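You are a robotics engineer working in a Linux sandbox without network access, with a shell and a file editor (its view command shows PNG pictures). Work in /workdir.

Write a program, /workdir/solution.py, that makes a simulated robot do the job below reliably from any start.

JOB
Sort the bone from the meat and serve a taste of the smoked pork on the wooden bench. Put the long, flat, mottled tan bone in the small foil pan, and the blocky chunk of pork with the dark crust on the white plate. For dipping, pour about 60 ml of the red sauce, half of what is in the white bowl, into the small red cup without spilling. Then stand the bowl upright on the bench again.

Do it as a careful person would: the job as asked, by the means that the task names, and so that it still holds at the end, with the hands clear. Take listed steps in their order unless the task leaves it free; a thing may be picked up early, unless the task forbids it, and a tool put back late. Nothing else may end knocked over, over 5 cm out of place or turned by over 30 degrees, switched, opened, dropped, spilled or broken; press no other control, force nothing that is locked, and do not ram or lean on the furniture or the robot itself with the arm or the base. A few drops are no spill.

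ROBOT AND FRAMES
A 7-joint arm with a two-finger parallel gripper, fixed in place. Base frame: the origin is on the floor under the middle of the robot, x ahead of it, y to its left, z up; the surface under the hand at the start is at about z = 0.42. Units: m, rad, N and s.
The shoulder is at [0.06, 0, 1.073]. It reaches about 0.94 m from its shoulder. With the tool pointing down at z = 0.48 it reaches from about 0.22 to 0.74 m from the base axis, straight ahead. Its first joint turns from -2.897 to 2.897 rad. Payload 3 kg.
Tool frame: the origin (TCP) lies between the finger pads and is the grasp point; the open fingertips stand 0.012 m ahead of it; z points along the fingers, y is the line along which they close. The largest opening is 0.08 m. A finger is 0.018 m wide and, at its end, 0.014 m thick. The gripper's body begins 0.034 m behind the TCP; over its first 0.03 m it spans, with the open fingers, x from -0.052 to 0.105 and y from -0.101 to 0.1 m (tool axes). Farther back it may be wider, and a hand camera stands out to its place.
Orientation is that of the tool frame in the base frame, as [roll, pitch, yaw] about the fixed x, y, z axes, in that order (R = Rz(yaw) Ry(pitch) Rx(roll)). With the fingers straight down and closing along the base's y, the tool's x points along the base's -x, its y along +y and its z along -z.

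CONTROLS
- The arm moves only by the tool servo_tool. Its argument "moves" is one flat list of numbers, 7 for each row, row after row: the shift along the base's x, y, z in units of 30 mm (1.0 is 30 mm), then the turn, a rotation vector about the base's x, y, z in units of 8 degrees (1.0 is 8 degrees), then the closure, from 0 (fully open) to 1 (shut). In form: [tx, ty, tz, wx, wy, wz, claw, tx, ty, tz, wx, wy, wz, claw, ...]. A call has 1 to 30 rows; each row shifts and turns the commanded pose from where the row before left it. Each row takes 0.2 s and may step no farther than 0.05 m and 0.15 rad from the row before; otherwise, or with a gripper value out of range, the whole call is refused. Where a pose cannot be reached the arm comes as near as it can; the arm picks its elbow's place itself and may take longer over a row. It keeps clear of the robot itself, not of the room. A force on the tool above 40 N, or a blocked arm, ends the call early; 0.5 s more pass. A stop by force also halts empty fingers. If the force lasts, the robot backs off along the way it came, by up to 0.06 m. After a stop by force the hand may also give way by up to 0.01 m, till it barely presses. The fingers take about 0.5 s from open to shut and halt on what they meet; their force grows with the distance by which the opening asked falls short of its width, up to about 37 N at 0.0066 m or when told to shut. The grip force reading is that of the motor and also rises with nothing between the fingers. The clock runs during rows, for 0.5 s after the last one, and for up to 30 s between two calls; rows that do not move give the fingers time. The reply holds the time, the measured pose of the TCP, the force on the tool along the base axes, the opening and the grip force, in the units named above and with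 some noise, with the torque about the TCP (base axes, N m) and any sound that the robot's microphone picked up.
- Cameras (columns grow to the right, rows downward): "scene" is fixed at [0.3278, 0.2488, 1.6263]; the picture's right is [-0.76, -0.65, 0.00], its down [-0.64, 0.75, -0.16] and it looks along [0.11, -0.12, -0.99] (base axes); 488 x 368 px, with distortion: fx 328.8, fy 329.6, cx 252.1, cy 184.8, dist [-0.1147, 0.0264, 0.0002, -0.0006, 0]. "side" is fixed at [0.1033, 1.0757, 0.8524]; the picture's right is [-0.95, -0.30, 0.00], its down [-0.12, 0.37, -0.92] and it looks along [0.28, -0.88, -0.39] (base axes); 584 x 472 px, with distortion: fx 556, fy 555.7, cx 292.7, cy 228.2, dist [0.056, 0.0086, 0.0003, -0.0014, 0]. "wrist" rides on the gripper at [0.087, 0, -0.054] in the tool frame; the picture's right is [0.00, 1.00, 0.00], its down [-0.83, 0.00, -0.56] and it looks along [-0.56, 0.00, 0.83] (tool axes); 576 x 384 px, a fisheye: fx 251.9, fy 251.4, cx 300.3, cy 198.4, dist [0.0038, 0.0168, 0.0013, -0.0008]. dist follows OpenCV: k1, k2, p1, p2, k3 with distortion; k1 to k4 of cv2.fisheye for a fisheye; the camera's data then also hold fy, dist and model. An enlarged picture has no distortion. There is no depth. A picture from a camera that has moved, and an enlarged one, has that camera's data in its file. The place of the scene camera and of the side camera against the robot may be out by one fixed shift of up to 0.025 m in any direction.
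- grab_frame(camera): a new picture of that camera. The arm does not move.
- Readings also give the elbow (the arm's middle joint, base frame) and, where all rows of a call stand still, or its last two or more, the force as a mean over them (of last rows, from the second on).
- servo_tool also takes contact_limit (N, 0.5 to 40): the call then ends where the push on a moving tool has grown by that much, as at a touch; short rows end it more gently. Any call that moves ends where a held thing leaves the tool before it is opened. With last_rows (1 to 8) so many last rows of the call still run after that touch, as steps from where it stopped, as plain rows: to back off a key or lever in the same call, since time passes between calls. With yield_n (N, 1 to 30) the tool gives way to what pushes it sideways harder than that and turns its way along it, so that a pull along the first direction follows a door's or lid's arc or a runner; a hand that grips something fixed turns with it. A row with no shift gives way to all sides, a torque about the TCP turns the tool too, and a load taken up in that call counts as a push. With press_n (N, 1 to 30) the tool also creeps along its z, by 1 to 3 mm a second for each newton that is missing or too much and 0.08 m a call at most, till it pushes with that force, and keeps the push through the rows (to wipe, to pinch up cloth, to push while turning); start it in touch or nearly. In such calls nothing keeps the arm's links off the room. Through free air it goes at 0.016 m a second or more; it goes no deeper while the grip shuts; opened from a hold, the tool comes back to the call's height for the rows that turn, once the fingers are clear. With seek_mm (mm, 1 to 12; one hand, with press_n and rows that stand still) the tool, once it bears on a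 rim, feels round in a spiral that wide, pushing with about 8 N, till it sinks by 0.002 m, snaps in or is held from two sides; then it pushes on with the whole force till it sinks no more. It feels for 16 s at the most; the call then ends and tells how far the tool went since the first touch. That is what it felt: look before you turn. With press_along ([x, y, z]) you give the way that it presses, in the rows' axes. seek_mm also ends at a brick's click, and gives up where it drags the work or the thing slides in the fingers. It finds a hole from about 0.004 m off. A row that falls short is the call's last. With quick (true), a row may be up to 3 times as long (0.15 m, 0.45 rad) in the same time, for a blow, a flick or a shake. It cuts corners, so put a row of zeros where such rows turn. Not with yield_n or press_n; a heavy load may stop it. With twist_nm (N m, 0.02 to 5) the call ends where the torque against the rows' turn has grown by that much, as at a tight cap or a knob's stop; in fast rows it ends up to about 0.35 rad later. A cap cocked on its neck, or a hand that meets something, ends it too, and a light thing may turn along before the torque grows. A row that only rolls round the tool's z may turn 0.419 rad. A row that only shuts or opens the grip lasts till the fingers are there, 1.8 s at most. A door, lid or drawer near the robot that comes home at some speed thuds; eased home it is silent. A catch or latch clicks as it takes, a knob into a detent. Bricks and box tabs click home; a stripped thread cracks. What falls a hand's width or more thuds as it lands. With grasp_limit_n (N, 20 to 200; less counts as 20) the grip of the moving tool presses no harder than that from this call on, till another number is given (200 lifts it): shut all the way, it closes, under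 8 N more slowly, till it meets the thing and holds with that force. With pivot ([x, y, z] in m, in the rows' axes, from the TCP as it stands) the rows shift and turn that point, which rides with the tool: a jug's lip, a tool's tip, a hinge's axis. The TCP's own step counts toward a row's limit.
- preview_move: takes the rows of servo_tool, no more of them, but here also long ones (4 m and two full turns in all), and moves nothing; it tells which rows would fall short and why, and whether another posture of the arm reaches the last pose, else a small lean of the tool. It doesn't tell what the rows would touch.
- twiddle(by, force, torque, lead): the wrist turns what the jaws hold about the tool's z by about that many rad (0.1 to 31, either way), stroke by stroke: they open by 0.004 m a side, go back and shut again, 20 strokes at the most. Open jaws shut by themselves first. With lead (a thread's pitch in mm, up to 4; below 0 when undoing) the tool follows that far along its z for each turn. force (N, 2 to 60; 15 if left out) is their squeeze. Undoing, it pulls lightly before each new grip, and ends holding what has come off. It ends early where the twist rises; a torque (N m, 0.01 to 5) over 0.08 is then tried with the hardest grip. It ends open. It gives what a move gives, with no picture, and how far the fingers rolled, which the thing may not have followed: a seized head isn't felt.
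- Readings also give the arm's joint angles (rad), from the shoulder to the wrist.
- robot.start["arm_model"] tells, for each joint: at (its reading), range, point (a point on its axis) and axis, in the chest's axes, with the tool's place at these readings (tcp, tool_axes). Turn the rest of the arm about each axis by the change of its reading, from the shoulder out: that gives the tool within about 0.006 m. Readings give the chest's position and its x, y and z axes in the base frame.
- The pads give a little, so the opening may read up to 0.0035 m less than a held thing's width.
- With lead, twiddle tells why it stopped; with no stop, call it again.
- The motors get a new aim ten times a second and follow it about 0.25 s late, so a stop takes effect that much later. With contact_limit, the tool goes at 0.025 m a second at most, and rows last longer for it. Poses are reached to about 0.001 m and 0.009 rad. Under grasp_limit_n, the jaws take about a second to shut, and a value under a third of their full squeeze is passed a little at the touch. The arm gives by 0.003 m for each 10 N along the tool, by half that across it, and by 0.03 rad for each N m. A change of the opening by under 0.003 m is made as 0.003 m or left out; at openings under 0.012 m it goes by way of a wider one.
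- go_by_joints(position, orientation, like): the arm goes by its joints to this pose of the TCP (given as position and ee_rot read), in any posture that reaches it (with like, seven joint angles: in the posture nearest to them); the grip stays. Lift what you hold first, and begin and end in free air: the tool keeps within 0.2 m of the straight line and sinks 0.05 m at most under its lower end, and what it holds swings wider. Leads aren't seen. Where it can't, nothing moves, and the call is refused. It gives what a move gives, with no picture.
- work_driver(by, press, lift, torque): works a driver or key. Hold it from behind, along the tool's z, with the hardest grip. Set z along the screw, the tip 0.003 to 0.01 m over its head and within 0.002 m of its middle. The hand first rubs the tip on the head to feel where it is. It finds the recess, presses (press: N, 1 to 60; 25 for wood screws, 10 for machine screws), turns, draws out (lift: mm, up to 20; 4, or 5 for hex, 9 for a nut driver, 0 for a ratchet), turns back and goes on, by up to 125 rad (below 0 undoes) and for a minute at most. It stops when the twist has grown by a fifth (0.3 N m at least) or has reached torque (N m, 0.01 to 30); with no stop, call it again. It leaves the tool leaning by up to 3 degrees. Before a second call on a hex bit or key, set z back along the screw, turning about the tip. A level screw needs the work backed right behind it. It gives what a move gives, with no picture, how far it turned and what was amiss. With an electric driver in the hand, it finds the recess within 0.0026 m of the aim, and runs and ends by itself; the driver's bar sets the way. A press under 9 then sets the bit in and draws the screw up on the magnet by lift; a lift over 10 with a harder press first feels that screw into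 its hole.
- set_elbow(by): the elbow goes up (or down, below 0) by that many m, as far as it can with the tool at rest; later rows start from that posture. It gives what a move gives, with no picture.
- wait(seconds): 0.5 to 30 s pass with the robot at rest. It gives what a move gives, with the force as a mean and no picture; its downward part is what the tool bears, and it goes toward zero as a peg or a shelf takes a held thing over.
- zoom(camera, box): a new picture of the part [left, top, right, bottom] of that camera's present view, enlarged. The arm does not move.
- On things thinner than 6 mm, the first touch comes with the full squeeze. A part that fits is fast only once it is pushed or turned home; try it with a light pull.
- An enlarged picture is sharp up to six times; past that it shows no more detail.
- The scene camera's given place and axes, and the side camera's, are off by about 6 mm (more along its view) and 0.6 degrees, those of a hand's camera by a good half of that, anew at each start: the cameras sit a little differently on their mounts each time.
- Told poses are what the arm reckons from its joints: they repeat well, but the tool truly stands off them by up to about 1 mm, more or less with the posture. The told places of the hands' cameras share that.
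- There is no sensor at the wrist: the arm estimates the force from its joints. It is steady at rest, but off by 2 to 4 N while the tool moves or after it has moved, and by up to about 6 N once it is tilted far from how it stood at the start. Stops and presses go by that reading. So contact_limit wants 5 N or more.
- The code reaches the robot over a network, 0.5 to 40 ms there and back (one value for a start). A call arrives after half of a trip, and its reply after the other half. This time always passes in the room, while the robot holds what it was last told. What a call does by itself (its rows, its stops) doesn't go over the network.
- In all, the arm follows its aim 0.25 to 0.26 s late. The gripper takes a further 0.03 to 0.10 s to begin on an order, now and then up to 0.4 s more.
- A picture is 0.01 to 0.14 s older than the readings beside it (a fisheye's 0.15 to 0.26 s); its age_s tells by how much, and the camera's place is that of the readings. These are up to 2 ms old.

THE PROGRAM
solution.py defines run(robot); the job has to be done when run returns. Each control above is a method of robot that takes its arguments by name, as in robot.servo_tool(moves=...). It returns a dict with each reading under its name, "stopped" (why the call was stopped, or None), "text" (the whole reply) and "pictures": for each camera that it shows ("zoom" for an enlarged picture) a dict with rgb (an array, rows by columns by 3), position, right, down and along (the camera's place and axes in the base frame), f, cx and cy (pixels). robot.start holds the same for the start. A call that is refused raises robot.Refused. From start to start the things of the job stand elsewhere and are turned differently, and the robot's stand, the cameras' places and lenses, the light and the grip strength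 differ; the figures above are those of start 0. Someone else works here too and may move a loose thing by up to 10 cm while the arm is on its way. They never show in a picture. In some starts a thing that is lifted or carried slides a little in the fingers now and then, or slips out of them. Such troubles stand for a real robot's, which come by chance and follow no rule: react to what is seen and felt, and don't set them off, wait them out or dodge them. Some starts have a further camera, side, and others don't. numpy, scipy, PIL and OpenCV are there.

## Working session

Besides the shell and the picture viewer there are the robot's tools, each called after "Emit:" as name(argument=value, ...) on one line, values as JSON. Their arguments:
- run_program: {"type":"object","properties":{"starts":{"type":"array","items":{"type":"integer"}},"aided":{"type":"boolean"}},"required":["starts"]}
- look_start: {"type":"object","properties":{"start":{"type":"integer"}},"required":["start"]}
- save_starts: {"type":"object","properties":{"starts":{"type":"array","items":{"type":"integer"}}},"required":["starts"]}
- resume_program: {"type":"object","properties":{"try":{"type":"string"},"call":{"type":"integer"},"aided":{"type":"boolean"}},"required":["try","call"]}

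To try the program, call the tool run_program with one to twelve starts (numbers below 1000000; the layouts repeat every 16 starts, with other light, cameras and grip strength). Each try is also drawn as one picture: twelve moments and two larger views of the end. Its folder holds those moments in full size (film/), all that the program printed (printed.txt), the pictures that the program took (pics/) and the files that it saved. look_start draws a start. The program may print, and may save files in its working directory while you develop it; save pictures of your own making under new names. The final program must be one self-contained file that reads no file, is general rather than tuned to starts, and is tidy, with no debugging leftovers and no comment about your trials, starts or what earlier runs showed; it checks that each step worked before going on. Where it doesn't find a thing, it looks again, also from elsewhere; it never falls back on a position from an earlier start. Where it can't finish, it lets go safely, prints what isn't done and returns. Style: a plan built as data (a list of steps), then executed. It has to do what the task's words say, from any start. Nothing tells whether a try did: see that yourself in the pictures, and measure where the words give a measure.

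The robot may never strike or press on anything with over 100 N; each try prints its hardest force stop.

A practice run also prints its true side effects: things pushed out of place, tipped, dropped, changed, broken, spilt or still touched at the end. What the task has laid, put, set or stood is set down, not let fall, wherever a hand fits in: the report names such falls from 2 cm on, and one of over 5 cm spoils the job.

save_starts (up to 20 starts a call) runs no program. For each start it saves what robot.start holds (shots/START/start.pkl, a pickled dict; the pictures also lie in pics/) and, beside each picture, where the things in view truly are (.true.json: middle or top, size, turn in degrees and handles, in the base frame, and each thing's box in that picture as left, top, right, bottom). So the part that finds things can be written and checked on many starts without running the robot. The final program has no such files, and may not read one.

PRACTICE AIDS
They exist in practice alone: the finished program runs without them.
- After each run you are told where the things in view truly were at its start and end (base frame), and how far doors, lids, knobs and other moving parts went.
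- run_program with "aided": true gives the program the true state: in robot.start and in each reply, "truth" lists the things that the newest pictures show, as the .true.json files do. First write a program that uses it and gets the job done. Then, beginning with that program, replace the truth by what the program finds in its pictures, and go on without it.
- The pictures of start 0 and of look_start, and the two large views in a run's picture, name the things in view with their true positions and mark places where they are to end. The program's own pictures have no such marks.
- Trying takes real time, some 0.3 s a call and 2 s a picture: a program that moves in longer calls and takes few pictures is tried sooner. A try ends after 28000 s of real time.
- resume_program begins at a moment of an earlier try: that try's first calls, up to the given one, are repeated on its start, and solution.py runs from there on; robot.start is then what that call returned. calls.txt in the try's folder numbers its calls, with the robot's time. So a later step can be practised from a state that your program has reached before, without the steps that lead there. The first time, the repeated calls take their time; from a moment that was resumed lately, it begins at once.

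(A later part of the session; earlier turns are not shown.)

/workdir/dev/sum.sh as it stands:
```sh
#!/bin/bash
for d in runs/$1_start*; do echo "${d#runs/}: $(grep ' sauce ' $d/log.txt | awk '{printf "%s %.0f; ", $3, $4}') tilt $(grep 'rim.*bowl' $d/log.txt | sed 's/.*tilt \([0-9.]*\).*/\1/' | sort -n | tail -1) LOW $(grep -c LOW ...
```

Emit:
run_program(starts=[83,92,93,94,95,96,97,98], aided=true)

```text
start 83: the program ran to its end; ended at 489 s after 202 calls; force stops 0; side effects: none; picture: runs/047_start83/film.png
truly, at the start (base frame, m): shoulder bone middle [0.462, 0.315, 0.426], turned -165.0 degrees; small foil water pan middle [0.661, 0.305, 0.445], turned -85.0 degrees; piece of pork middle [0.63, 0.021, 0.447], turned 51.0 degrees; side plate middle [0.573, -0.381, 0.43], turned 153.0 degrees; sauce bowl middle [0.441, 0.143, 0.451], turned -123.0 degrees; ramekin middle [0.508, -0.08, 0.443], turned 29.0 degrees; right deck bench top [0.54, -0.1, 0.42], turned -90.0 degrees
truly, at the end (base frame, m): shoulder bone middle [0.65, 0.292, 0.43], turned 94.0 degrees; small foil water pan middle [0.66, 0.305, 0.445], turned -85.0 degrees; piece of pork middle [0.571, -0.38, 0.453], turned -37.0 degrees; side plate middle [0.573, -0.381, 0.43], turned 153.0 degrees; sauce bowl middle [0.442, 0.143, 0.451], turned -123.0 degrees; ramekin middle [0.508, -0.08, 0.443], turned 29.0 degrees; right deck bench top [0.54, -0.1, 0.42], turned -90.0 degrees
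Trying to put the pork on the plate: a move was stopped in row 4: the held thing left the tool.
While letting go: the pork slipped out of the fingers.
About 58 ml of sauce are in the cup.
The job is done.

start 92: the program ran to its end; ended at 458 s after 187 calls; force stops 0; side effects: none; picture: runs/047_start92/film.png
truly, at the start (base frame, m): shoulder bone middle [0.393, 0.121, 0.426], turned 123.0 degrees; small foil water pan middle [0.59, 0.118, 0.445], turned -7.0 degrees; piece of pork middle [0.629, -0.08, 0.447], turned -79.0 degrees; side plate middle [0.44, -0.484, 0.43], turned 76.0 degrees; sauce bowl middle [0.466, -0.149, 0.451], turned -177.0 degrees; ramekin middle [0.402, -0.294, 0.443], turned -79.0 degrees; right deck bench top [0.54, -0.15, 0.42], turned -90.0 degrees
truly, at the end (base frame, m): shoulder bone middle [0.589, 0.117, 0.43], turned -8.0 degrees; small foil water pan middle [0.59, 0.118, 0.445], turned -7.0 degrees; piece of pork middle [0.44, -0.484, 0.453], turned -140.0 degrees; side plate middle [0.44, -0.484, 0.43], turned 76.0 degrees; sauce bowl middle [0.467, -0.15, 0.451], turned -171.0 degrees; ramekin middle [0.402, -0.294, 0.443], turned -79.0 degrees; right deck bench top [0.54, -0.15, 0.42], turned -90.0 degrees
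About 57 ml of sauce are in the cup.
The job is done.

start 93: the program ran to its end; ended at 429 s after 180 calls; force stops 0; side effects: none; picture: runs/047_start93/film.png
truly, at the start (base frame, m): shoulder bone middle [0.453, 0.403, 0.426], turned -99.0 degrees; small foil water pan middle [0.614, 0.324, 0.445], turned -85.0 degrees; piece of pork middle [0.696, -0.115, 0.447], turned 82.0 degrees; side plate middle [0.43, -0.244, 0.43], turned -90.0 degrees; sauce bowl middle [0.415, 0.122, 0.451], turned -176.0 degrees; ramekin middle [0.583, 0.027, 0.443], turned -11.0 degrees; right deck bench top [0.54, 0.1, 0.42], turned -90.0 degrees
truly, at the end (base frame, m): shoulder bone middle [0.613, 0.326, 0.43], turned 101.0 degrees; small foil water pan middle [0.614, 0.324, 0.445], turned -85.0 degrees; piece of pork middle [0.439, -0.247, 0.453], turned 59.0 degrees; side plate middle [0.43, -0.244, 0.43], turned -90.0 degrees; sauce bowl middle [0.415, 0.123, 0.451], turned -171.0 degrees; ramekin middle [0.583, 0.027, 0.443], turned -11.0 degrees; right deck bench top [0.54, 0.1, 0.42], turned -90.0 degrees
About 60 ml of sauce are in the cup.
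The job is done.

start 94: the program ran to its end; ended at 440 s after 181 calls; force stops 0; side effects: none; picture: runs/047_start94/film.png
truly, at the start (base frame, m): shoulder bone middle [0.38, 0.436, 0.426], turned 0.0 degrees; small foil water pan middle [0.623, 0.351, 0.445], turned -93.0 degrees; piece of pork middle [0.566, 0.142, 0.447], turned -117.0 degrees; side plate middle [0.539, -0.22, 0.43], turned -27.0 degrees; sauce bowl middle [0.359, 0.177, 0.451], turned -73.0 degrees; ramekin middle [0.58, 0.038, 0.443], turned 179.0 degrees; right deck bench top [0.49, -0.15, 0.42], turned -90.0 degrees
truly, at the end (base frame, m): shoulder bone middle [0.625, 0.355, 0.43], turned 63.0 degrees; small foil water pan middle [0.623, 0.351, 0.445], turned -93.0 degrees; piece of pork middle [0.541, -0.218, 0.453], turned 156.0 degrees; side plate middle [0.539, -0.22, 0.43], turned -27.0 degrees; sauce bowl middle [0.36, 0.179, 0.451], turned -76.0 degrees; ramekin middle [0.58, 0.038, 0.443], turned 179.0 degrees; right deck bench top [0.49, -0.15, 0.42], turned -90.0 degrees
About 58 ml of sauce are in the cup.
The job is done.

start 95: the program ran to its end; ended at 463 s after 180 calls; force stops 0; side effects: none; picture: runs/047_start95/film.png
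truly, at the start (base frame, m): shoulder bone middle [0.357, 0.25, 0.426], turned 148.0 degrees; small foil water pan middle [0.633, 0.303, 0.445], turned -82.0 degrees; piece of pork middle [0.641, 0.053, 0.447], turned 149.0 degrees; side plate middle [0.523, -0.462, 0.43], turned 32.0 degrees; sauce bowl middle [0.394, 0.049, 0.451], turned -180.0 degrees; ramekin middle [0.433, -0.197, 0.443], turned -30.0 degrees; right deck bench top [0.49, -0.15, 0.42], turned -90.0 degrees
truly, at the end (base frame, m): shoulder bone middle [0.633, 0.303, 0.43], turned -81.0 degrees; small foil water pan middle [0.633, 0.303, 0.445], turned -82.0 degrees; piece of pork middle [0.524, -0.464, 0.453], turned 135.0 degrees; side plate middle [0.523, -0.462, 0.43], turned 32.0 degrees; sauce bowl middle [0.394, 0.047, 0.451], turned -176.0 degrees; ramekin middle [0.433, -0.197, 0.443], turned -30.0 degrees; right deck bench top [0.49, -0.15, 0.42], turned -90.0 degrees
About 57 ml of sauce are in the cup.
The job is done.

start 96: the program ran to its end; ended at 450 s after 179 calls; force stops 0; side effects: none; picture: runs/047_start96/film.png
truly, at the start (base frame, m): shoulder bone middle [0.347, 0.209, 0.426], turned 2.0 degrees; small foil water pan middle [0.603, 0.352, 0.445], turned -119.0 degrees; piece of pork middle [0.59, 0.064, 0.447], turned -133.0 degrees; side plate middle [0.579, -0.309, 0.43], turned 96.0 degrees; sauce bowl middle [0.428, 0.021, 0.451], turned -75.0 degrees; ramekin middle [0.336, -0.188, 0.443], turned -35.0 degrees; right deck bench top [0.49, 0.15, 0.42], turned -90.0 degrees
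truly, at the end (base frame, m): shoulder bone middle [0.602, 0.352, 0.43], turned 43.0 degrees; small foil water pan middle [0.603, 0.352, 0.445], turned -119.0 degrees; piece of pork middle [0.574, -0.307, 0.453], turned -119.0 degrees; side plate middle [0.579, -0.309, 0.43], turned 96.0 degrees; sauce bowl middle [0.428, 0.021, 0.451], turned -75.0 degrees; ramekin middle [0.336, -0.188, 0.443], turned -34.0 degrees; right deck bench top [0.49, 0.15, 0.42], turned -90.0 degrees
About 55 ml of sauce are in the cup.
The job is done.

start 97: the program ran to its end; ended at 555 s after 232 calls; force stops 0; side effects: none; picture: runs/047_start97/film.png
truly, at the start (base frame, m): shoulder bone middle [0.35, 0.168, 0.426], turned -61.0 degrees; small foil water pan middle [0.627, 0.258, 0.445], turned 82.0 degrees; piece of pork middle [0.574, -0.279, 0.447], turned 174.0 degrees; side plate middle [0.408, -0.557, 0.43], turned -87.0 degrees; sauce bowl middle [0.448, -0.096, 0.451], turned -155.0 degrees; ramekin middle [0.364, -0.28, 0.443], turned -176.0 degrees; right deck bench top [0.49, -0.1, 0.42], turned -90.0 degrees
truly, at the end (base frame, m): shoulder bone middle [0.626, 0.257, 0.43], turned -95.0 degrees; small foil water pan middle [0.627, 0.258, 0.445], turned 82.0 degrees; piece of pork middle [0.411, -0.556, 0.453], turned 123.0 degrees; side plate middle [0.408, -0.557, 0.43], turned -87.0 degrees; sauce bowl middle [0.448, -0.098, 0.451], turned -158.0 degrees; ramekin middle [0.364, -0.28, 0.443], turned -176.0 degrees; right deck bench top [0.49, -0.1, 0.42], turned -90.0 degrees
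Trying to put the bone in the foil pan: a move was stopped in row 8: the held thing left the tool.
While letting go: the bone slipped out of the fingers.
Trying to put the bone in the foil pan: a move was stopped in row 4: the held thing left the tool.
While letting go: the bone slipped out of the fingers.
Trying to put the bone in the foil pan: a move was stopped in row 4: the held thing left the tool.
While letting go: the bone slipped out of the fingers.
Trying to put the pork on the plate: a move was stopped in row 6: the held thing left the tool.
While letting go: the pork slipped out of the fingers.
About 56 ml of sauce are in the cup.
The job is done.

start 98: the program ran to its end; ended at 468 s after 205 calls; force stops 1, the hardest at 40 N; side effects: none; picture: runs/047_start98/film.png
truly, at the start (base frame, m): shoulder bone middle [0.38, 0.331, 0.426], turned 0.0 degrees; small foil water pan middle [0.58, 0.331, 0.445], turned -90.0 degrees; piece of pork middle [0.552, 0.071, 0.447], turned 69.0 degrees; side plate middle [0.509, -0.326, 0.43], turned 142.0 degrees; sauce bowl middle [0.354, 0.138, 0.451], turned -103.0 degrees; ramekin middle [0.492, -0.07, 0.443], turned -146.0 degrees; right deck bench top [0.49, -0.25, 0.42], turned -90.0 degrees
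truly, at the end (base frame, m): shoulder bone middle [0.579, 0.333, 0.43], turned 92.0 degrees; small foil water pan middle [0.58, 0.331, 0.445], turned -90.0 degrees; piece of pork middle [0.509, -0.327, 0.453], turned 54.0 degrees; side plate middle [0.509, -0.326, 0.43], turned 142.0 degrees; sauce bowl middle [0.354, 0.138, 0.451], turned -104.0 degrees; ramekin middle [0.492, -0.07, 0.443], turned -146.0 degrees; right deck bench top [0.49, -0.25, 0.42], turned -90.0 degrees
Trying to put the pork on the plate: a move was stopped in row 11: the held thing left the tool.
While letting go: the pork slipped out of the fingers.
About 62 ml of sauce are in the cup.
The job is done.
```

```bash
cd /workdir && dev/sum.sh 047
```

```text
047_start83: bowl 111; cup 48; cup 62; bowl 50; cup 58;  tilt 42.2 LOW 1 prev 0 mincup 0.54  131.0 TROUBLE a move was stopped in row 4: the held thing left the tool;
047_start92: bowl 113; cup 45; cup 60; bowl 50; cup 57;  tilt 42.4 LOW 0 prev 0 mincup 0.69 
047_start93: bowl 113; cup 45; cup 63; bowl 49; cup 60;  tilt 42.4 LOW 1 prev 0 mincup 0.51 
047_start94: bowl 116; cup 44; cup 61; bowl 52; cup 58;  tilt 44.0 LOW 1 prev 0 mincup 0.55 
047_start95: bowl 111; cup 47; cup 59; bowl 47; cup 57;  tilt 42.1 LOW 0 prev 0 mincup 0.53 
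047_start96: bowl 113; cup 48; cup 56; bowl 54; cup 55;  tilt 41.6 LOW 0 prev 0 mincup 0.64 
047_start97: bowl 111; cup 47; cup 61; bowl 47; cup 56;  tilt 41.5 LOW 0 prev 0 mincup 0.61   72.1 TROUBLE a move was stopped in row 8: the held thing left the tool; 104.7 TROUBLE a move was stopped in row 4: the held thing left the tool; 136.3 TROUBLE a move was stopped in row 4: the held thing left the tool; 215.8 TROUBLE a move was stopped in row 6: the held thing left the tool;
047_start98: bowl 116; cup 40; cup 65; bowl 47; cup 62;  tilt 43.9 LOW 0 prev 0 mincup 0.65  130.8 TROUBLE a move was stopped in row 11: the held thing left the tool;
```

```bash
cd /workdir && cat dev/build.sh && wc -l src/*.py && cat src/a_geometry.py src/b_vision.py
```

```text
#!/bin/bash
cd /workdir
python3 - "$@" <<'P'
import sys,glob
parts=[open(f).read().strip('\n') for f in sorted(glob.glob('src/*.py'))]
s='\n\n\n'.join(parts)+'\n'
for extra in sys.argv[1:]: s+=open(f'dev/{extra}.py').read()
compile(s,'solution.py','exec'); open('solution.py','w').write(s); print(len(s.splitlines()),'lines')
P
  214 src/a_geometry.py
  271 src/b_vision.py
   98 src/c_arm.py
  199 src/d_planning.py
  533 src/e_steps.py
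 1315 total
"""Puts the bone in the foil pan and the pork on the plate, then pours a measure of sauce into the cup.

The job is the list PLAN at the end of the file. Things are found with the wrist camera by matching
their shapes and colours in pictures laid flat on the bench. Units are m, rad and ml.
"""
from collections import namedtuple
from itertools import product

import cv2
import numpy as np
from scipy.spatial import ConvexHull
from scipy.spatial.transform import Rotation

Pose = namedtuple("Pose", "p R")
Thing = namedtuple("Thing", "name xy yaw base score")
Rim = namedtuple("Rim", "centre axis")
Load = namedtuple("Load", "name grip home gap")  # grip: its pose in the tool frame; home: where it was taken from

UP = np.array([0.0, 0.0, 1.0])
BENCH = 0.42
SHOULDER = np.array([0.06, 0.0, 1.073])
STAND = np.array([0.16, 0.2, 0.74])  # a front corner of the top of the robot's stand
UPPER_ARM, FOREARM, FOREARM_KINK = 0.3266, 0.3928, 0.2116
WRIST, HAND = 0.088, 0.207  # from the wrist across to the tool's axis, and along that to the TCP
OPEN = 0.08
SHUT = 0.0015  # below this opening the fingers are empty
OPENING = {"bone": 0.066, "pork": OPEN, "bowl": 0.04}  # with which the fingers go round a thing, or the bowl's wall
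RELEASE = 0.014  # how much wider the fingers go to let go in a dish
# The largest shift and turn in a row: with an empty hand, with food and with the bowl of sauce.
BRISK, STEADY, GENTLE = (0.045, 0.135), (0.025, 0.1), (0.003, 0.016)
FINGERTIP = 0.012
HOLD = 0.016  # the least of the bowl's wall that the fingers are to cover
OVERHEAD = 0.502  # a height that clears everything on the bench

DISH = {"bone": "pan", "pork": "plate"}
MEASURE = 60.0
TRIES = 8
TILT_STEP, DRAIN = np.radians(3), 4.0  # the bowl is tilted step by step, then drains for so many seconds
# The score from which a sighting counts.
SURE = {"pan": 0.18, "plate": 0.2, "bowl": 0.25, "cup": 0.4, "bone": 0.35, "pork": 0.16}
PLATE_GLOW = np.float32([-0.06, -0.08, 0.0])  # how the light thrown back by the plate pales what lies on it
# Places to search the bench from: azimuth in degrees, distance from the shoulder's axis, height.
SWEEPS = [[(-35, 0.38, 0.72), (0, 0.38, 0.72), (35, 0.38, 0.72)],
          [(55, 0.5, 0.7), (20, 0.55, 0.7), (-20, 0.55, 0.7), (-55, 0.5, 0.7)],
          [(-65, 0.33, 0.78), (-20, 0.33, 0.78), (20, 0.33, 0.78), (65, 0.33, 0.78)]]

RADIUS = {"bowl": 0.075, "cup": 0.045, "plate": 0.1}
HEIGHT = {"bowl": 0.061, "cup": 0.046, "plate": 0.02, "pan": 0.05, "pork": 0.054, "bone": 0.014}
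# Height of a dish's surface against the signed distance from its outline.
HOLLOW = {"pan": ([-0.034, -0.011, 0.0], [0.002, 0.05, 0.05]),
          "plate": ([-0.04, -0.02, 0.0], [0.009, 0.013, 0.02])}
# Radius against height over the foot.
INSIDE = {"bowl": ([0.0085, 0.0095, 0.011, 0.0132, 0.0164, 0.021, 0.0246, 0.033, 0.042, 0.061],
                   [0.0, 0.028, 0.036, 0.044, 0.051, 0.0565, 0.0593, 0.0645, 0.068, 0.0722]),
          "cup": ([0.0078, 0.046], [0.0382, 0.039])}
BRIM = {"bowl": 0.045, "cup": 0.0335}  # the highest sauce level to look for; over it the cup has a ledge
BOWL_OUTSIDE = ([0.0, 0.007, 0.0105, 0.016, 0.023, 0.032, 0.042, 0.052, 0.061],
                [0.034, 0.034, 0.045, 0.055, 0.062, 0.0668, 0.070, 0.0725, 0.075])
BOWL_FLARE = np.radians(14)
PLAY = np.array([[0.0012, 0.0004, 0.0012], [0.016, 0.03, 0.008]])  # how the pinched bowl shifts and turns, in tool axes
CUP_LINING = 0.0432  # the radius at which the white of the cup's rim meets its red


class Trouble(Exception):
    """A step did not work out."""


# ---------------------------------------------------------------- geometry

def ramp(x, low, high):
    return np.clip((x - low) / (high - low), 0.0, 1.0)


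def wrap(angle, period=2 * np.pi):
    return (angle + period / 2) % period - period / 2


def toward(angle):
    """Level unit vector(s) with the given bearing."""
    return np.stack([np.cos(angle), np.sin(angle), np.zeros_like(angle)], -1)


def at(xy, z):
    return np.array([xy[0], xy[1], z])


def azimuth(p):
    return np.arctan2(p[..., 1] - SHOULDER[1], p[..., 0] - SHOULDER[0])


def extent(p):
    return np.hypot(p[..., 0] - SHOULDER[0], p[..., 1] - SHOULDER[1])


def polar(angle, radius, z):
    return at(SHOULDER + radius * toward(angle), z)


def pointing_down(heading):
    """Fingers down, with the wrist camera looking along the heading."""
    return Rotation.from_rotvec(np.multiply.outer(heading, UP)) * Rotation.from_euler("y", np.pi)


def tipped(bearing, angle):
    """The turn that tips an upright axis toward the bearing."""
    return Rotation.from_rotvec(np.asarray(angle)[..., None] * np.cross(UP, toward(bearing)))


def heading_of(pose):
    across = pose.R.apply([0.0, 1.0, 0.0])
    return azimuth(pose.p) + wrap(np.arctan2(-across[..., 0], across[..., 1]) - azimuth(pose.p))


def raised(pose, z):
    return Pose(at(pose.p, z), pose.R)


def backed(pose, distance):
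    return Pose(pose.p - distance * pose.R.apply(UP), pose.R)


def compose(a, b):
    return Pose(a.p + a.R.apply(b.p), a.R * b.R)


def inverse(pose):
    return Pose(-pose.R.inv().apply(pose.p), pose.R.inv())


def frame(foot, yaw):
    """The pose of an upright thing."""
    return Pose(foot, Rotation.from_rotvec(np.multiply.outer(yaw, UP)))


def carried(pose, points):
    """Points of a frame at each of its poses."""
    return pose.p[..., None, :] + points @ pose.R.inv().as_matrix()


def circle(rim, radius, angles):
    first = np.cross([0.0, 1.0, 0.0], rim.axis)
    first /= np.linalg.norm(first)
    spokes = np.cos(angles)[:, None] * first + np.sin(angles)[:, None] * np.cross(rim.axis, first)
    return rim.centre + np.multiply.outer(radius, spokes)


def rim_of(thing):
    return Rim(at(thing.xy, thing.base + HEIGHT[thing.name]), UP)


def section(rim, name, height):
    """A vessel's cross-section at a height over its foot."""
    return Rim(rim.centre + (height - HEIGHT[name]) * rim.axis, rim.axis)


def outline(name, x, y, yaw):
    """Signed distance from a thing's outline seen from above. The bone's yaw points to its wide end."""
    if name in RADIUS:
        return np.hypot(x, y) - RADIUS[name]
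    u, v = x * np.cos(yaw) + y * np.sin(yaw), y * np.cos(yaw) - x * np.sin(yaw)
    length, width, corner = {"pan": (0.11, 0.08, 0.035), "pork": (0.025, 0.025, 0.004),
                             "bone": (0.067, bone_width(u) / 2, 0.009)}[name]
    du, dv = np.abs(u) - length + corner, np.abs(v) - width + corner
    return np.hypot(np.maximum(du, 0), np.maximum(dv, 0)) + np.minimum(np.maximum(du, dv), 0) - corner


def bone_width(along):
    return np.interp(along, [-0.067, 0.05], [0.020, 0.048])


def distance_from(thing, points):
    return outline(thing.name, points[..., 0] - thing.xy[0], points[..., 1] - thing.xy[1], thing.yaw)


def surface(things, points, margin):
    """Height of the highest thing within the margin of each point."""
    top = np.full(points.shape[:-1], BENCH)
    for thing in things:
        d = distance_from(thing, points)
        height = np.interp(d + margin, *HOLLOW[thing.name]) if thing.name in HOLLOW else HEIGHT[thing.name]
        top = np.maximum(top, np.where(d < margin, thing.base + height, BENCH))
    return top


def sauce_up_to(name, level):
    """What an upright vessel holds up to a height over its foot."""
    z = np.linspace(INSIDE[name][0][0], max(level, INSIDE[name][0][0]), 100)
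    return float(np.mean(np.pi * np.interp(z, *INSIDE[name]) ** 2) * (z[-1] - z[0]) * 1e6)


def bowl_keeps(tilt):
    """What the bowl can hold at a tilt."""
    heights, radii = INSIDE["bowl"]
    z = np.linspace(heights[0], heights[-1], 200)[1:]
    r = np.interp(z, heights, radii)
    chord = np.clip((radii[-1] - (heights[-1] - z) / np.tan(max(tilt, 1e-3))) / r, -1, 1)
    return float(np.mean(r * r * (np.arccos(chord) - chord * np.sqrt(1 - chord ** 2))) * (heights[-1] - heights[0]) * 1e6)


def tilt_keeping(ml):
    tilts = np.radians(np.arange(72.0, 5.0, -1.0))
    return float(np.interp(ml, [bowl_keeps(t) for t in tilts], tilts))


def hand_boxes(opening):
    """The hand as boxes (low corner, high corner) in the tool frame."""
    half = opening / 2
    boxes = [([-0.022, -0.101, -0.1], [0.022, 0.101, -0.034])]
    for low, high in (([-0.009, half, -0.014], [0.009, half + 0.014, 0.012]),
                      ([-0.011, half, -0.034], [0.011, half + 0.026, -0.012])):
        boxes += [(low, high), ([low[0], -high[1], low[2]], [high[0], -low[1], high[2]])]
    return np.array(boxes)


# ---------------------------------------------------------------- pictures

def log_colour(rgb):
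    """Red over green, green over blue and brightness, as logarithms."""
    logs = np.log(rgb.astype(np.float32) + 6)
    return np.stack([logs[..., 0] - logs[..., 1], logs[..., 1] - logs[..., 2], logs.mean(-1)], -1)


def bench_colour(pictures):
    """The colour of the sunlit wood that fills most of the pictures."""
    pixels = np.concatenate([cv2.blur(p["rgb"], (3, 3))[:len(p["rgb"]) * 2 // 3:2, ::2].reshape(-1, 3) for p in pictures])
    colours = log_colour(pixels[pixels.sum(1) > 90])
    light = np.percentile(colours[:, 2], 70)
    return np.append(np.median(colours[np.abs(colours[:, 2] - light) < 0.2, :2], 0), light).astype(np.float32)


class Camera:
    """Projects points. The mount is a correction of the camera's told place, in its own axes."""

    def __init__(self, picture, mount=np.zeros(3)):
        self.data = picture
        self.axes = np.stack([picture["right"], picture["down"], picture["along"]], 1)
        self.position = picture["position"] + self.axes @ mount

    def project(self, points):
        """Columns, rows, and whether each point falls in the picture."""
        x, y, z = np.moveaxis((points - self.position) @ self.axes, -1, 0)
        off_axis = np.arctan2(np.hypot(x, y), z)
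        model, k = self.data.get("model"), self.data.get("dist")
        if model == "fisheye":
            t = off_axis ** 2
            scale = off_axis * (1 + t * (k[0] + t * (k[1] + t * (k[2] + t * k[3])))) / (np.hypot(x, y) + 1e-9)
            a, b, ahead = x * scale, y * scale, off_axis < 1.1
        else:
            a, b, ahead = x / np.maximum(z, 1e-3), y / np.maximum(z, 1e-3), off_axis < (0.85 if model else 1.12)
            if model:
                r = a * a + b * b
                gain = 1 + r * (k[0] + r * (k[1] + r * k[4]))
                a, b = (a * gain + 2 * k[2] * a * b + k[3] * (r + 2 * a * a),
                        b * gain + 2 * k[3] * a * b + k[2] * (r + 2 * b * b))
        column = self.data["cx"] + self.data["f"] * a
        row = self.data["cy"] + self.data.get("fy", self.data["f"]) * b
        rows, columns = self.data["rgb"].shape[:2]
        return column, row, ahead & (column > 1) & (row > 1) & (column < columns - 2) & (row < rows - 2)


class View(Camera):
    """A picture whose colours are measured against the bench's, without the parts that the hand and its load hide."""

    def __init__(self, picture, white, mount=np.zeros(3), tool=None, boxes=(), bowl=None):
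        super().__init__(picture, mount)
        self.white, self.tool, self.boxes, self.bowl = white, tool, boxes, bowl

    def through(self, points, rim, radius):
        """Whether the lines of sight to the points pass through a disc."""
        rays = points - self.position
        share = (rim.centre - self.position) @ rim.axis / (rays @ rim.axis + 1e-12)
        miss = np.linalg.norm(self.position + share[..., None] * rays - rim.centre, axis=-1)
        return (share > 0) & (share < 1) & (miss < radius)

    def clear(self, points):
        """Whether the lines of sight to the points miss the boxes of the tool frame and a held bowl."""
        free = np.ones(points.shape[:-1], bool)
        if self.tool is not None:
            eye = self.tool.R.inv().apply(self.position - self.tool.p)
            inverse = 1 / ((points - self.position) @ self.tool.R.as_matrix() + 1e-12)
            for low, high in self.boxes:
                one, other = (low - 0.002 - eye) * inverse, (high + 0.002 - eye) * inverse
                enter, leave = np.minimum(one, other).max(-1), np.maximum(one, other).min(-1)
                free &= (enter > leave) | (enter > 1) | (leave < 0)
        if self.bowl is not None:
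            for height, radius in zip(*BOWL_OUTSIDE):
                free &= ~self.through(points, section(self.bowl, "bowl", height), radius + 0.002)
        return free

    def sample(self, points, blur=0.7):
        """Colours at a two-dimensional array of points, and whether each is seen."""
        column, row, inside = self.project(points)
        smooth = cv2.GaussianBlur(self.data["rgb"].astype(np.float32), (0, 0), blur)
        colour = log_colour(cv2.remap(smooth, column.astype(np.float32), row.astype(np.float32), cv2.INTER_LINEAR))
        colour -= self.white
        colour[..., :2] -= 0.04 * np.clip(colour[..., 2:], -1, 0)  # shade is bluer than sunlight
        return colour, inside & self.clear(points)

    def pixels(self, length, point):
        return self.data["f"] * length / np.linalg.norm(point - self.position)


def evidence(colour, kind):
    """How well each colour fits a kind of surface, from 0 to 1."""
    a, b, light = np.moveaxis(colour, -1, 0)
    if kind == "red":
        return ramp(a - 1.3 * b, 0.14, 0.28) * ramp(a, 0.05, 0.12)
    if kind == "tan":
        return ramp(a + b, 0.05, 0.15) * ramp(a - b, 0.11, 0.06)
    if kind == "meat":
        return ramp(a + b, 0.16, 0.3) * ramp(b, 0.02, 0.07) * ramp(a - b, -0.015, 0.025) * ramp(a, 0.6, 0.45)
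    if kind == "pork":
        return np.maximum(evidence(colour, "meat"), ramp(light, -0.55, -0.95) * (0.5 + 0.5 * ramp(a - b, 0.04, 0.08)))
    return ramp(a + b, -0.08, -0.2) * ramp(light, -0.9, -0.5)  # foil, which mirrors the sky


class Layer:
    """A view laid flat on a level plane."""

    def __init__(self, view, xs, ys, z):
        self.step = xs[1] - xs[0]
        points = np.stack(np.broadcast_arrays(xs[:, None], ys[None, :], z), -1)
        blur = np.clip(0.5 * view.pixels(self.step, points[len(xs) // 2, len(ys) // 2]), 0.7, 4.0)
        self.colour, seen = view.sample(points, blur)
        self.bearing = np.arctan2(view.position[1] - points[..., 1], view.position[0] - points[..., 0])
        self.seen = cv2.erode(seen.astype(np.uint8), np.ones((3, 3), np.uint8)).astype(np.float32)
        dx, dy = np.gradient(self.colour * np.float32([1.5, 1.5, 1.0]), axis=(0, 1))
        strength = (dx * dx + dy * dy).sum(-1) + 0.04 ** 2
        self.edges = (dx * dx - dy * dy).sum(-1) / strength, 2 * (dx * dy).sum(-1) / strength

    def total(self, image, kernel):
        return cv2.filter2D((image * self.seen).astype(np.float32), -1, kernel.astype(np.float32),
                            borderType=cv2.BORDER_CONSTANT)

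    def band(self, d, low, high):
        return ramp(d, low - self.step / 2, low + self.step / 2) * ramp(d, high + self.step / 2, high - self.step / 2)

    def cover(self, kernel):
        return self.total(1.0, kernel) / kernel.sum()

    def mean(self, image, d, low, high):
        """The image's mean between two distances from an outline, for each place of the outline."""
        kernel = self.band(d, low, high)
        return self.total(image, kernel) / (kernel.sum() * np.maximum(self.cover(kernel), 0.3))

    def facing(self, image, d, low, high):
        """Like the mean, but the side of the outline that faces the camera counts for it and the far side against."""
        kernel = self.band(d, low, high)
        nx, ny = np.array(np.gradient(d, self.step)) * kernel / kernel.sum()
        return self.total(image * np.cos(self.bearing), nx) + self.total(image * np.sin(self.bearing), ny)

    def edge(self, d, inset):
        """How well the picture's edges follow an outline, and the part of the outline that is seen."""
        kernel = np.exp(-0.5 * ((d + inset) / max(0.6 * self.step, 0.0011)) ** 2)
        nx, ny = np.gradient(d, self.step)
        agree = self.total(self.edges[0], kernel * (nx * nx - ny * ny)) + self.total(self.edges[1], kernel * 2 * nx * ny)
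        cover = self.cover(kernel)
        return np.maximum(agree, 0) / (kernel.sum() * np.maximum(cover, 0.4)), cover


def match(name, view, xs, ys, yaws, base):
    """The thing's fit at each yaw and place, from 0 to 1, and how much of it the view would show there."""
    top = Layer(view, xs, ys, base + HEIGHT[name] - {"pork": 0.006, "bone": 0.005}.get(name, 0.0))
    size = {"pan": 0.14, "plate": 0.115, "bowl": 0.08, "bone": 0.09}.get(name, 0.058)
    grid = np.arange(-int(size / top.step), int(size / top.step) + 1) * top.step
    light = top.colour[..., 2]
    kind = evidence(top.colour, {"bone": "tan", "pan": "foil"}.get(name, "red"))
    if name == "pork":
        foot = Layer(view, xs, ys, base + 0.002)
        colours = [layer.colour - PLATE_GLOW * (base > BENCH) for layer in (top, foot)]
        kind = np.minimum(*(evidence(colour, "pork") for colour in colours))
        top_meat, foot_meat = (evidence(colour, "meat") for colour in colours)
    fits, covers = [], []
    for yaw in yaws:
        d = outline(name, grid[:, None], grid[None, :], yaw)
        edge, cover = top.edge(d, {"bowl": 0.001, "cup": 0.002}.get(name, 0.0))
        if name == "bowl":
            fit = edge * ramp(top.mean(kind, d, -1, -0.012), 0.04, 0.2)
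        elif name == "cup":
            near_wall = top.mean(kind, d, -0.003, 0.006) + top.facing(kind, d, -0.003, 0.006)
            far_lining = top.mean(kind, d, -0.01, -0.005) - top.facing(kind, d, -0.01, -0.005)
            fit = edge * ramp(near_wall - far_lining, 0.0, 0.2)
        elif name == "plate":
            fit = edge * ramp(top.mean(light, d, -0.014, -0.003) - top.mean(light, d, 0.003, 0.014), 0.08, 0.3)
        elif name == "pan":
            fit = edge * ramp(top.mean(kind, d, -0.01, 0.0) - top.mean(kind, d, 0.003, 0.012), 0.05, 0.4)
        elif name == "bone":
            fit = (top.mean(kind, d, -1, 0.0) - top.mean(kind, d, 0.002, 0.016)) * (0.8 + 0.2 * edge)
        else:
            body = top.mean(kind, d, -1, 0.0) - 0.7 * top.mean(kind, d, 0.002, 0.014)
            faces = (foot.facing(foot_meat, d, -0.007, 0.0) - foot.facing(foot_meat, d, 0.0, 0.007)
                     + top.facing(top_meat, d, 0.0, 0.007) - top.facing(top_meat, d, -0.007, 0.0))
            fit = np.maximum(body, 0) * (0.2 + 1.57 * np.maximum(faces, 0)) * (0.8 + 0.4 * edge)
            fit *= ramp(foot.mean(foot_meat, d, -1, 0.0), 0.02, 0.1)
        fits.append(fit)
        covers.append(cover)
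    return np.array(fits), np.array(covers)


def search(name, views, centre, reach, step, yaws, base):
    """The best place of a thing within the reach (along x and y) of the centre."""
    rim = {"pan": 0.14, "plate": 0.115}.get(name, 0.09)
    pad = int(rim / step)
    xs, ys = (centre[k] + step * np.arange(-int(reach[k] / step) - pad, int(reach[k] / step) + pad + 1) for k in (0, 1))
    total, weights = 0.0, 0.0
    for view in views:
        fit, cover = match(name, view, xs, ys, yaws, base)
        aside = np.hypot(xs[:, None] - view.position[0], ys[None, :] - view.position[1]) / (view.position[2] - base)
        weight = ramp(cover, 0.15, 0.4) * (0.3 + 0.7 * cover) * ramp(aside, 3.0, 1.2)
        total, weights = total + weight * fit, weights + weight
    score = (total / np.maximum(weights, 0.55))[:, pad:-pad, pad:-pad]
    k, i, j = np.unravel_index(np.argmax(score), score.shape)
    return Thing(name, np.array([xs[pad + i], ys[pad + j]]), float(yaws[k]), base, float(score[k, i, j]))


def locate(name, views, centre, reach, base=BENCH):
    """A coarse search and then a fine one."""
    period, count = {"bone": (2 * np.pi, 36), "pan": (np.pi, 30), "pork": (np.pi / 2, 9)}.get(name, (0.0, 1))
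    rough = search(name, views, centre, reach, 0.003 if name == "cup" else 0.004, np.arange(count) * period / count, base)
    yaws = rough.yaw + np.linspace(-1, 1, 11 if period else 1) * period / count
    if name == "bone":
        yaws = np.concatenate([yaws, yaws + np.pi])
    step = 0.001 if len(views) == 1 else 0.002
    return search(name, views, rough.xy, (0.008, 0.008), step, yaws, base)


def rim_edges(name, rim, eye, angles):
    """The edges that show on a vessel's rim, as (points at each angle, whether each shows from the eye)."""
    everywhere = np.ones(len(angles), bool)
    if name == "cup":
        return [(circle(rim, CUP_LINING, angles), everywhere)]
    heights = np.linspace(0.009, HEIGHT["bowl"], 80)
    radii = np.polyval(np.polyfit(*np.array(BOWL_OUTSIDE)[:, 2:], 4), heights)
    wall = np.array([circle(section(rim, name, z), r, angles) for z, r in zip(heights, radii)])
    normals = circle(rim, 1.0, angles) - rim.centre - np.gradient(radii, heights)[:, None, None] * rim.axis
    facing = ((normals * (eye - wall)).sum(-1) > 0).sum(0)
    belly = wall[-np.maximum(facing, 1), np.arange(len(angles))]
    return [(wall[-1], everywhere), (circle(rim, INSIDE[name][1][-1], angles), facing > 0), (belly, facing > 25)]


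def fit_rim(view, name, rim, shift, turn=0.0, pivot=None):
    """How well a vessel's rim can follow the picture's edges, from 0 to 1, and the pose at which it does.

    The search spreads by the shift along the pivot's axes and by the turn about them, and narrows from round to round.
    """
    pivot = pivot or frame(rim.centre, 0.0)
    curves, shown = map(np.array, zip(*rim_edges(name, rim, view.position, np.linspace(0, 2 * np.pi, 120))))
    column, row, inside = view.project(curves)
    seen = shown & inside & view.clear(curves)
    if seen[0].mean() < 0.15:
        return 0.0, rim
    outward = np.arctan2(np.gradient(column, axis=1), -np.gradient(row, axis=1))[seen][:, None]
    points = carried(inverse(pivot), curves[seen])
    random = np.random.default_rng(0)
    mean, spread = np.zeros(6), np.diag(np.append(np.broadcast_to(shift, 3), np.broadcast_to(turn, 3)) ** 2 + 1e-14)
    for blur in (0.0016, 0.0008, 0.0004):
        sigma = max(view.pixels(blur, rim.centre), 0.8)
        slopes = np.gradient(cv2.GaussianBlur(log_colour(view.data["rgb"]) * np.float32(sigma), (0, 0), sigma), axis=(0, 1))
        for _ in range(6):
            trials = random.multivariate_normal(mean, spread, 600)
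            column, row, _ = view.project(carried(compose(pivot, Pose(trials[:, :3], Rotation.from_rotvec(trials[:, 3:]))), points))
            dy, dx = (cv2.remap(s, column.astype(np.float32), row.astype(np.float32), cv2.INTER_LINEAR) for s in slopes)
            across, along = dx * np.cos(outward) + dy * np.sin(outward), dy * np.cos(outward) - dx * np.sin(outward)
            contrast = across[..., 0] if name == "cup" else np.linalg.norm(across, axis=-1) - 2 * np.linalg.norm(along, axis=-1)
            contrast = np.maximum(contrast, 0)
            fits = (contrast / (contrast + 0.02)).mean(1)
            best = np.argsort(-fits)[:30]
            spread = 0.3 * spread + 0.7 * (trials[best] - mean).T @ (trials[best] - mean) / len(best)
            mean = trials[best].mean(0)
    moved = compose(compose(pivot, Pose(mean[:3], Rotation.from_rotvec(mean[3:]))), inverse(pivot))
    return float(fits.max()), Rim(moved.p + moved.R.apply(rim.centre), moved.R.apply(rim.axis))


def sauce_in(view, name, rim):
    """The ml in an upright vessel, from the height at which its wall gives way to the sauce; None if that isn't seen."""
    heights, radii = INSIDE[name]
    levels = np.arange(heights[0] - 0.002, BRIM[name] + 0.002, 0.0002)
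    angles = np.linspace(0, 2 * np.pi, 240)
    wall = np.array([circle(section(rim, name, z), np.interp(z, heights, radii), angles) for z in levels])
    colour, seen = view.sample(wall, max(view.pixels(0.0003, rim.centre), 0.7))
    seen &= view.through(wall, rim, radii[-1] - 0.001)
    pale = cv2.blur(colour[..., 2] - 2 * (colour[..., 0] - colour[..., 1]), (1, 7))
    rise, seen = np.clip(pale[10:] - pale[:-10], -0.6, 0.6), seen[10:] & seen[:-10]
    step = cv2.blur((rise * seen).sum(1) / np.maximum(seen.sum(1), 40), (1, 5)).ravel()
    return sauce_up_to(name, levels[5 + np.argmax(step)]) if step.max() > 0.15 else None
```

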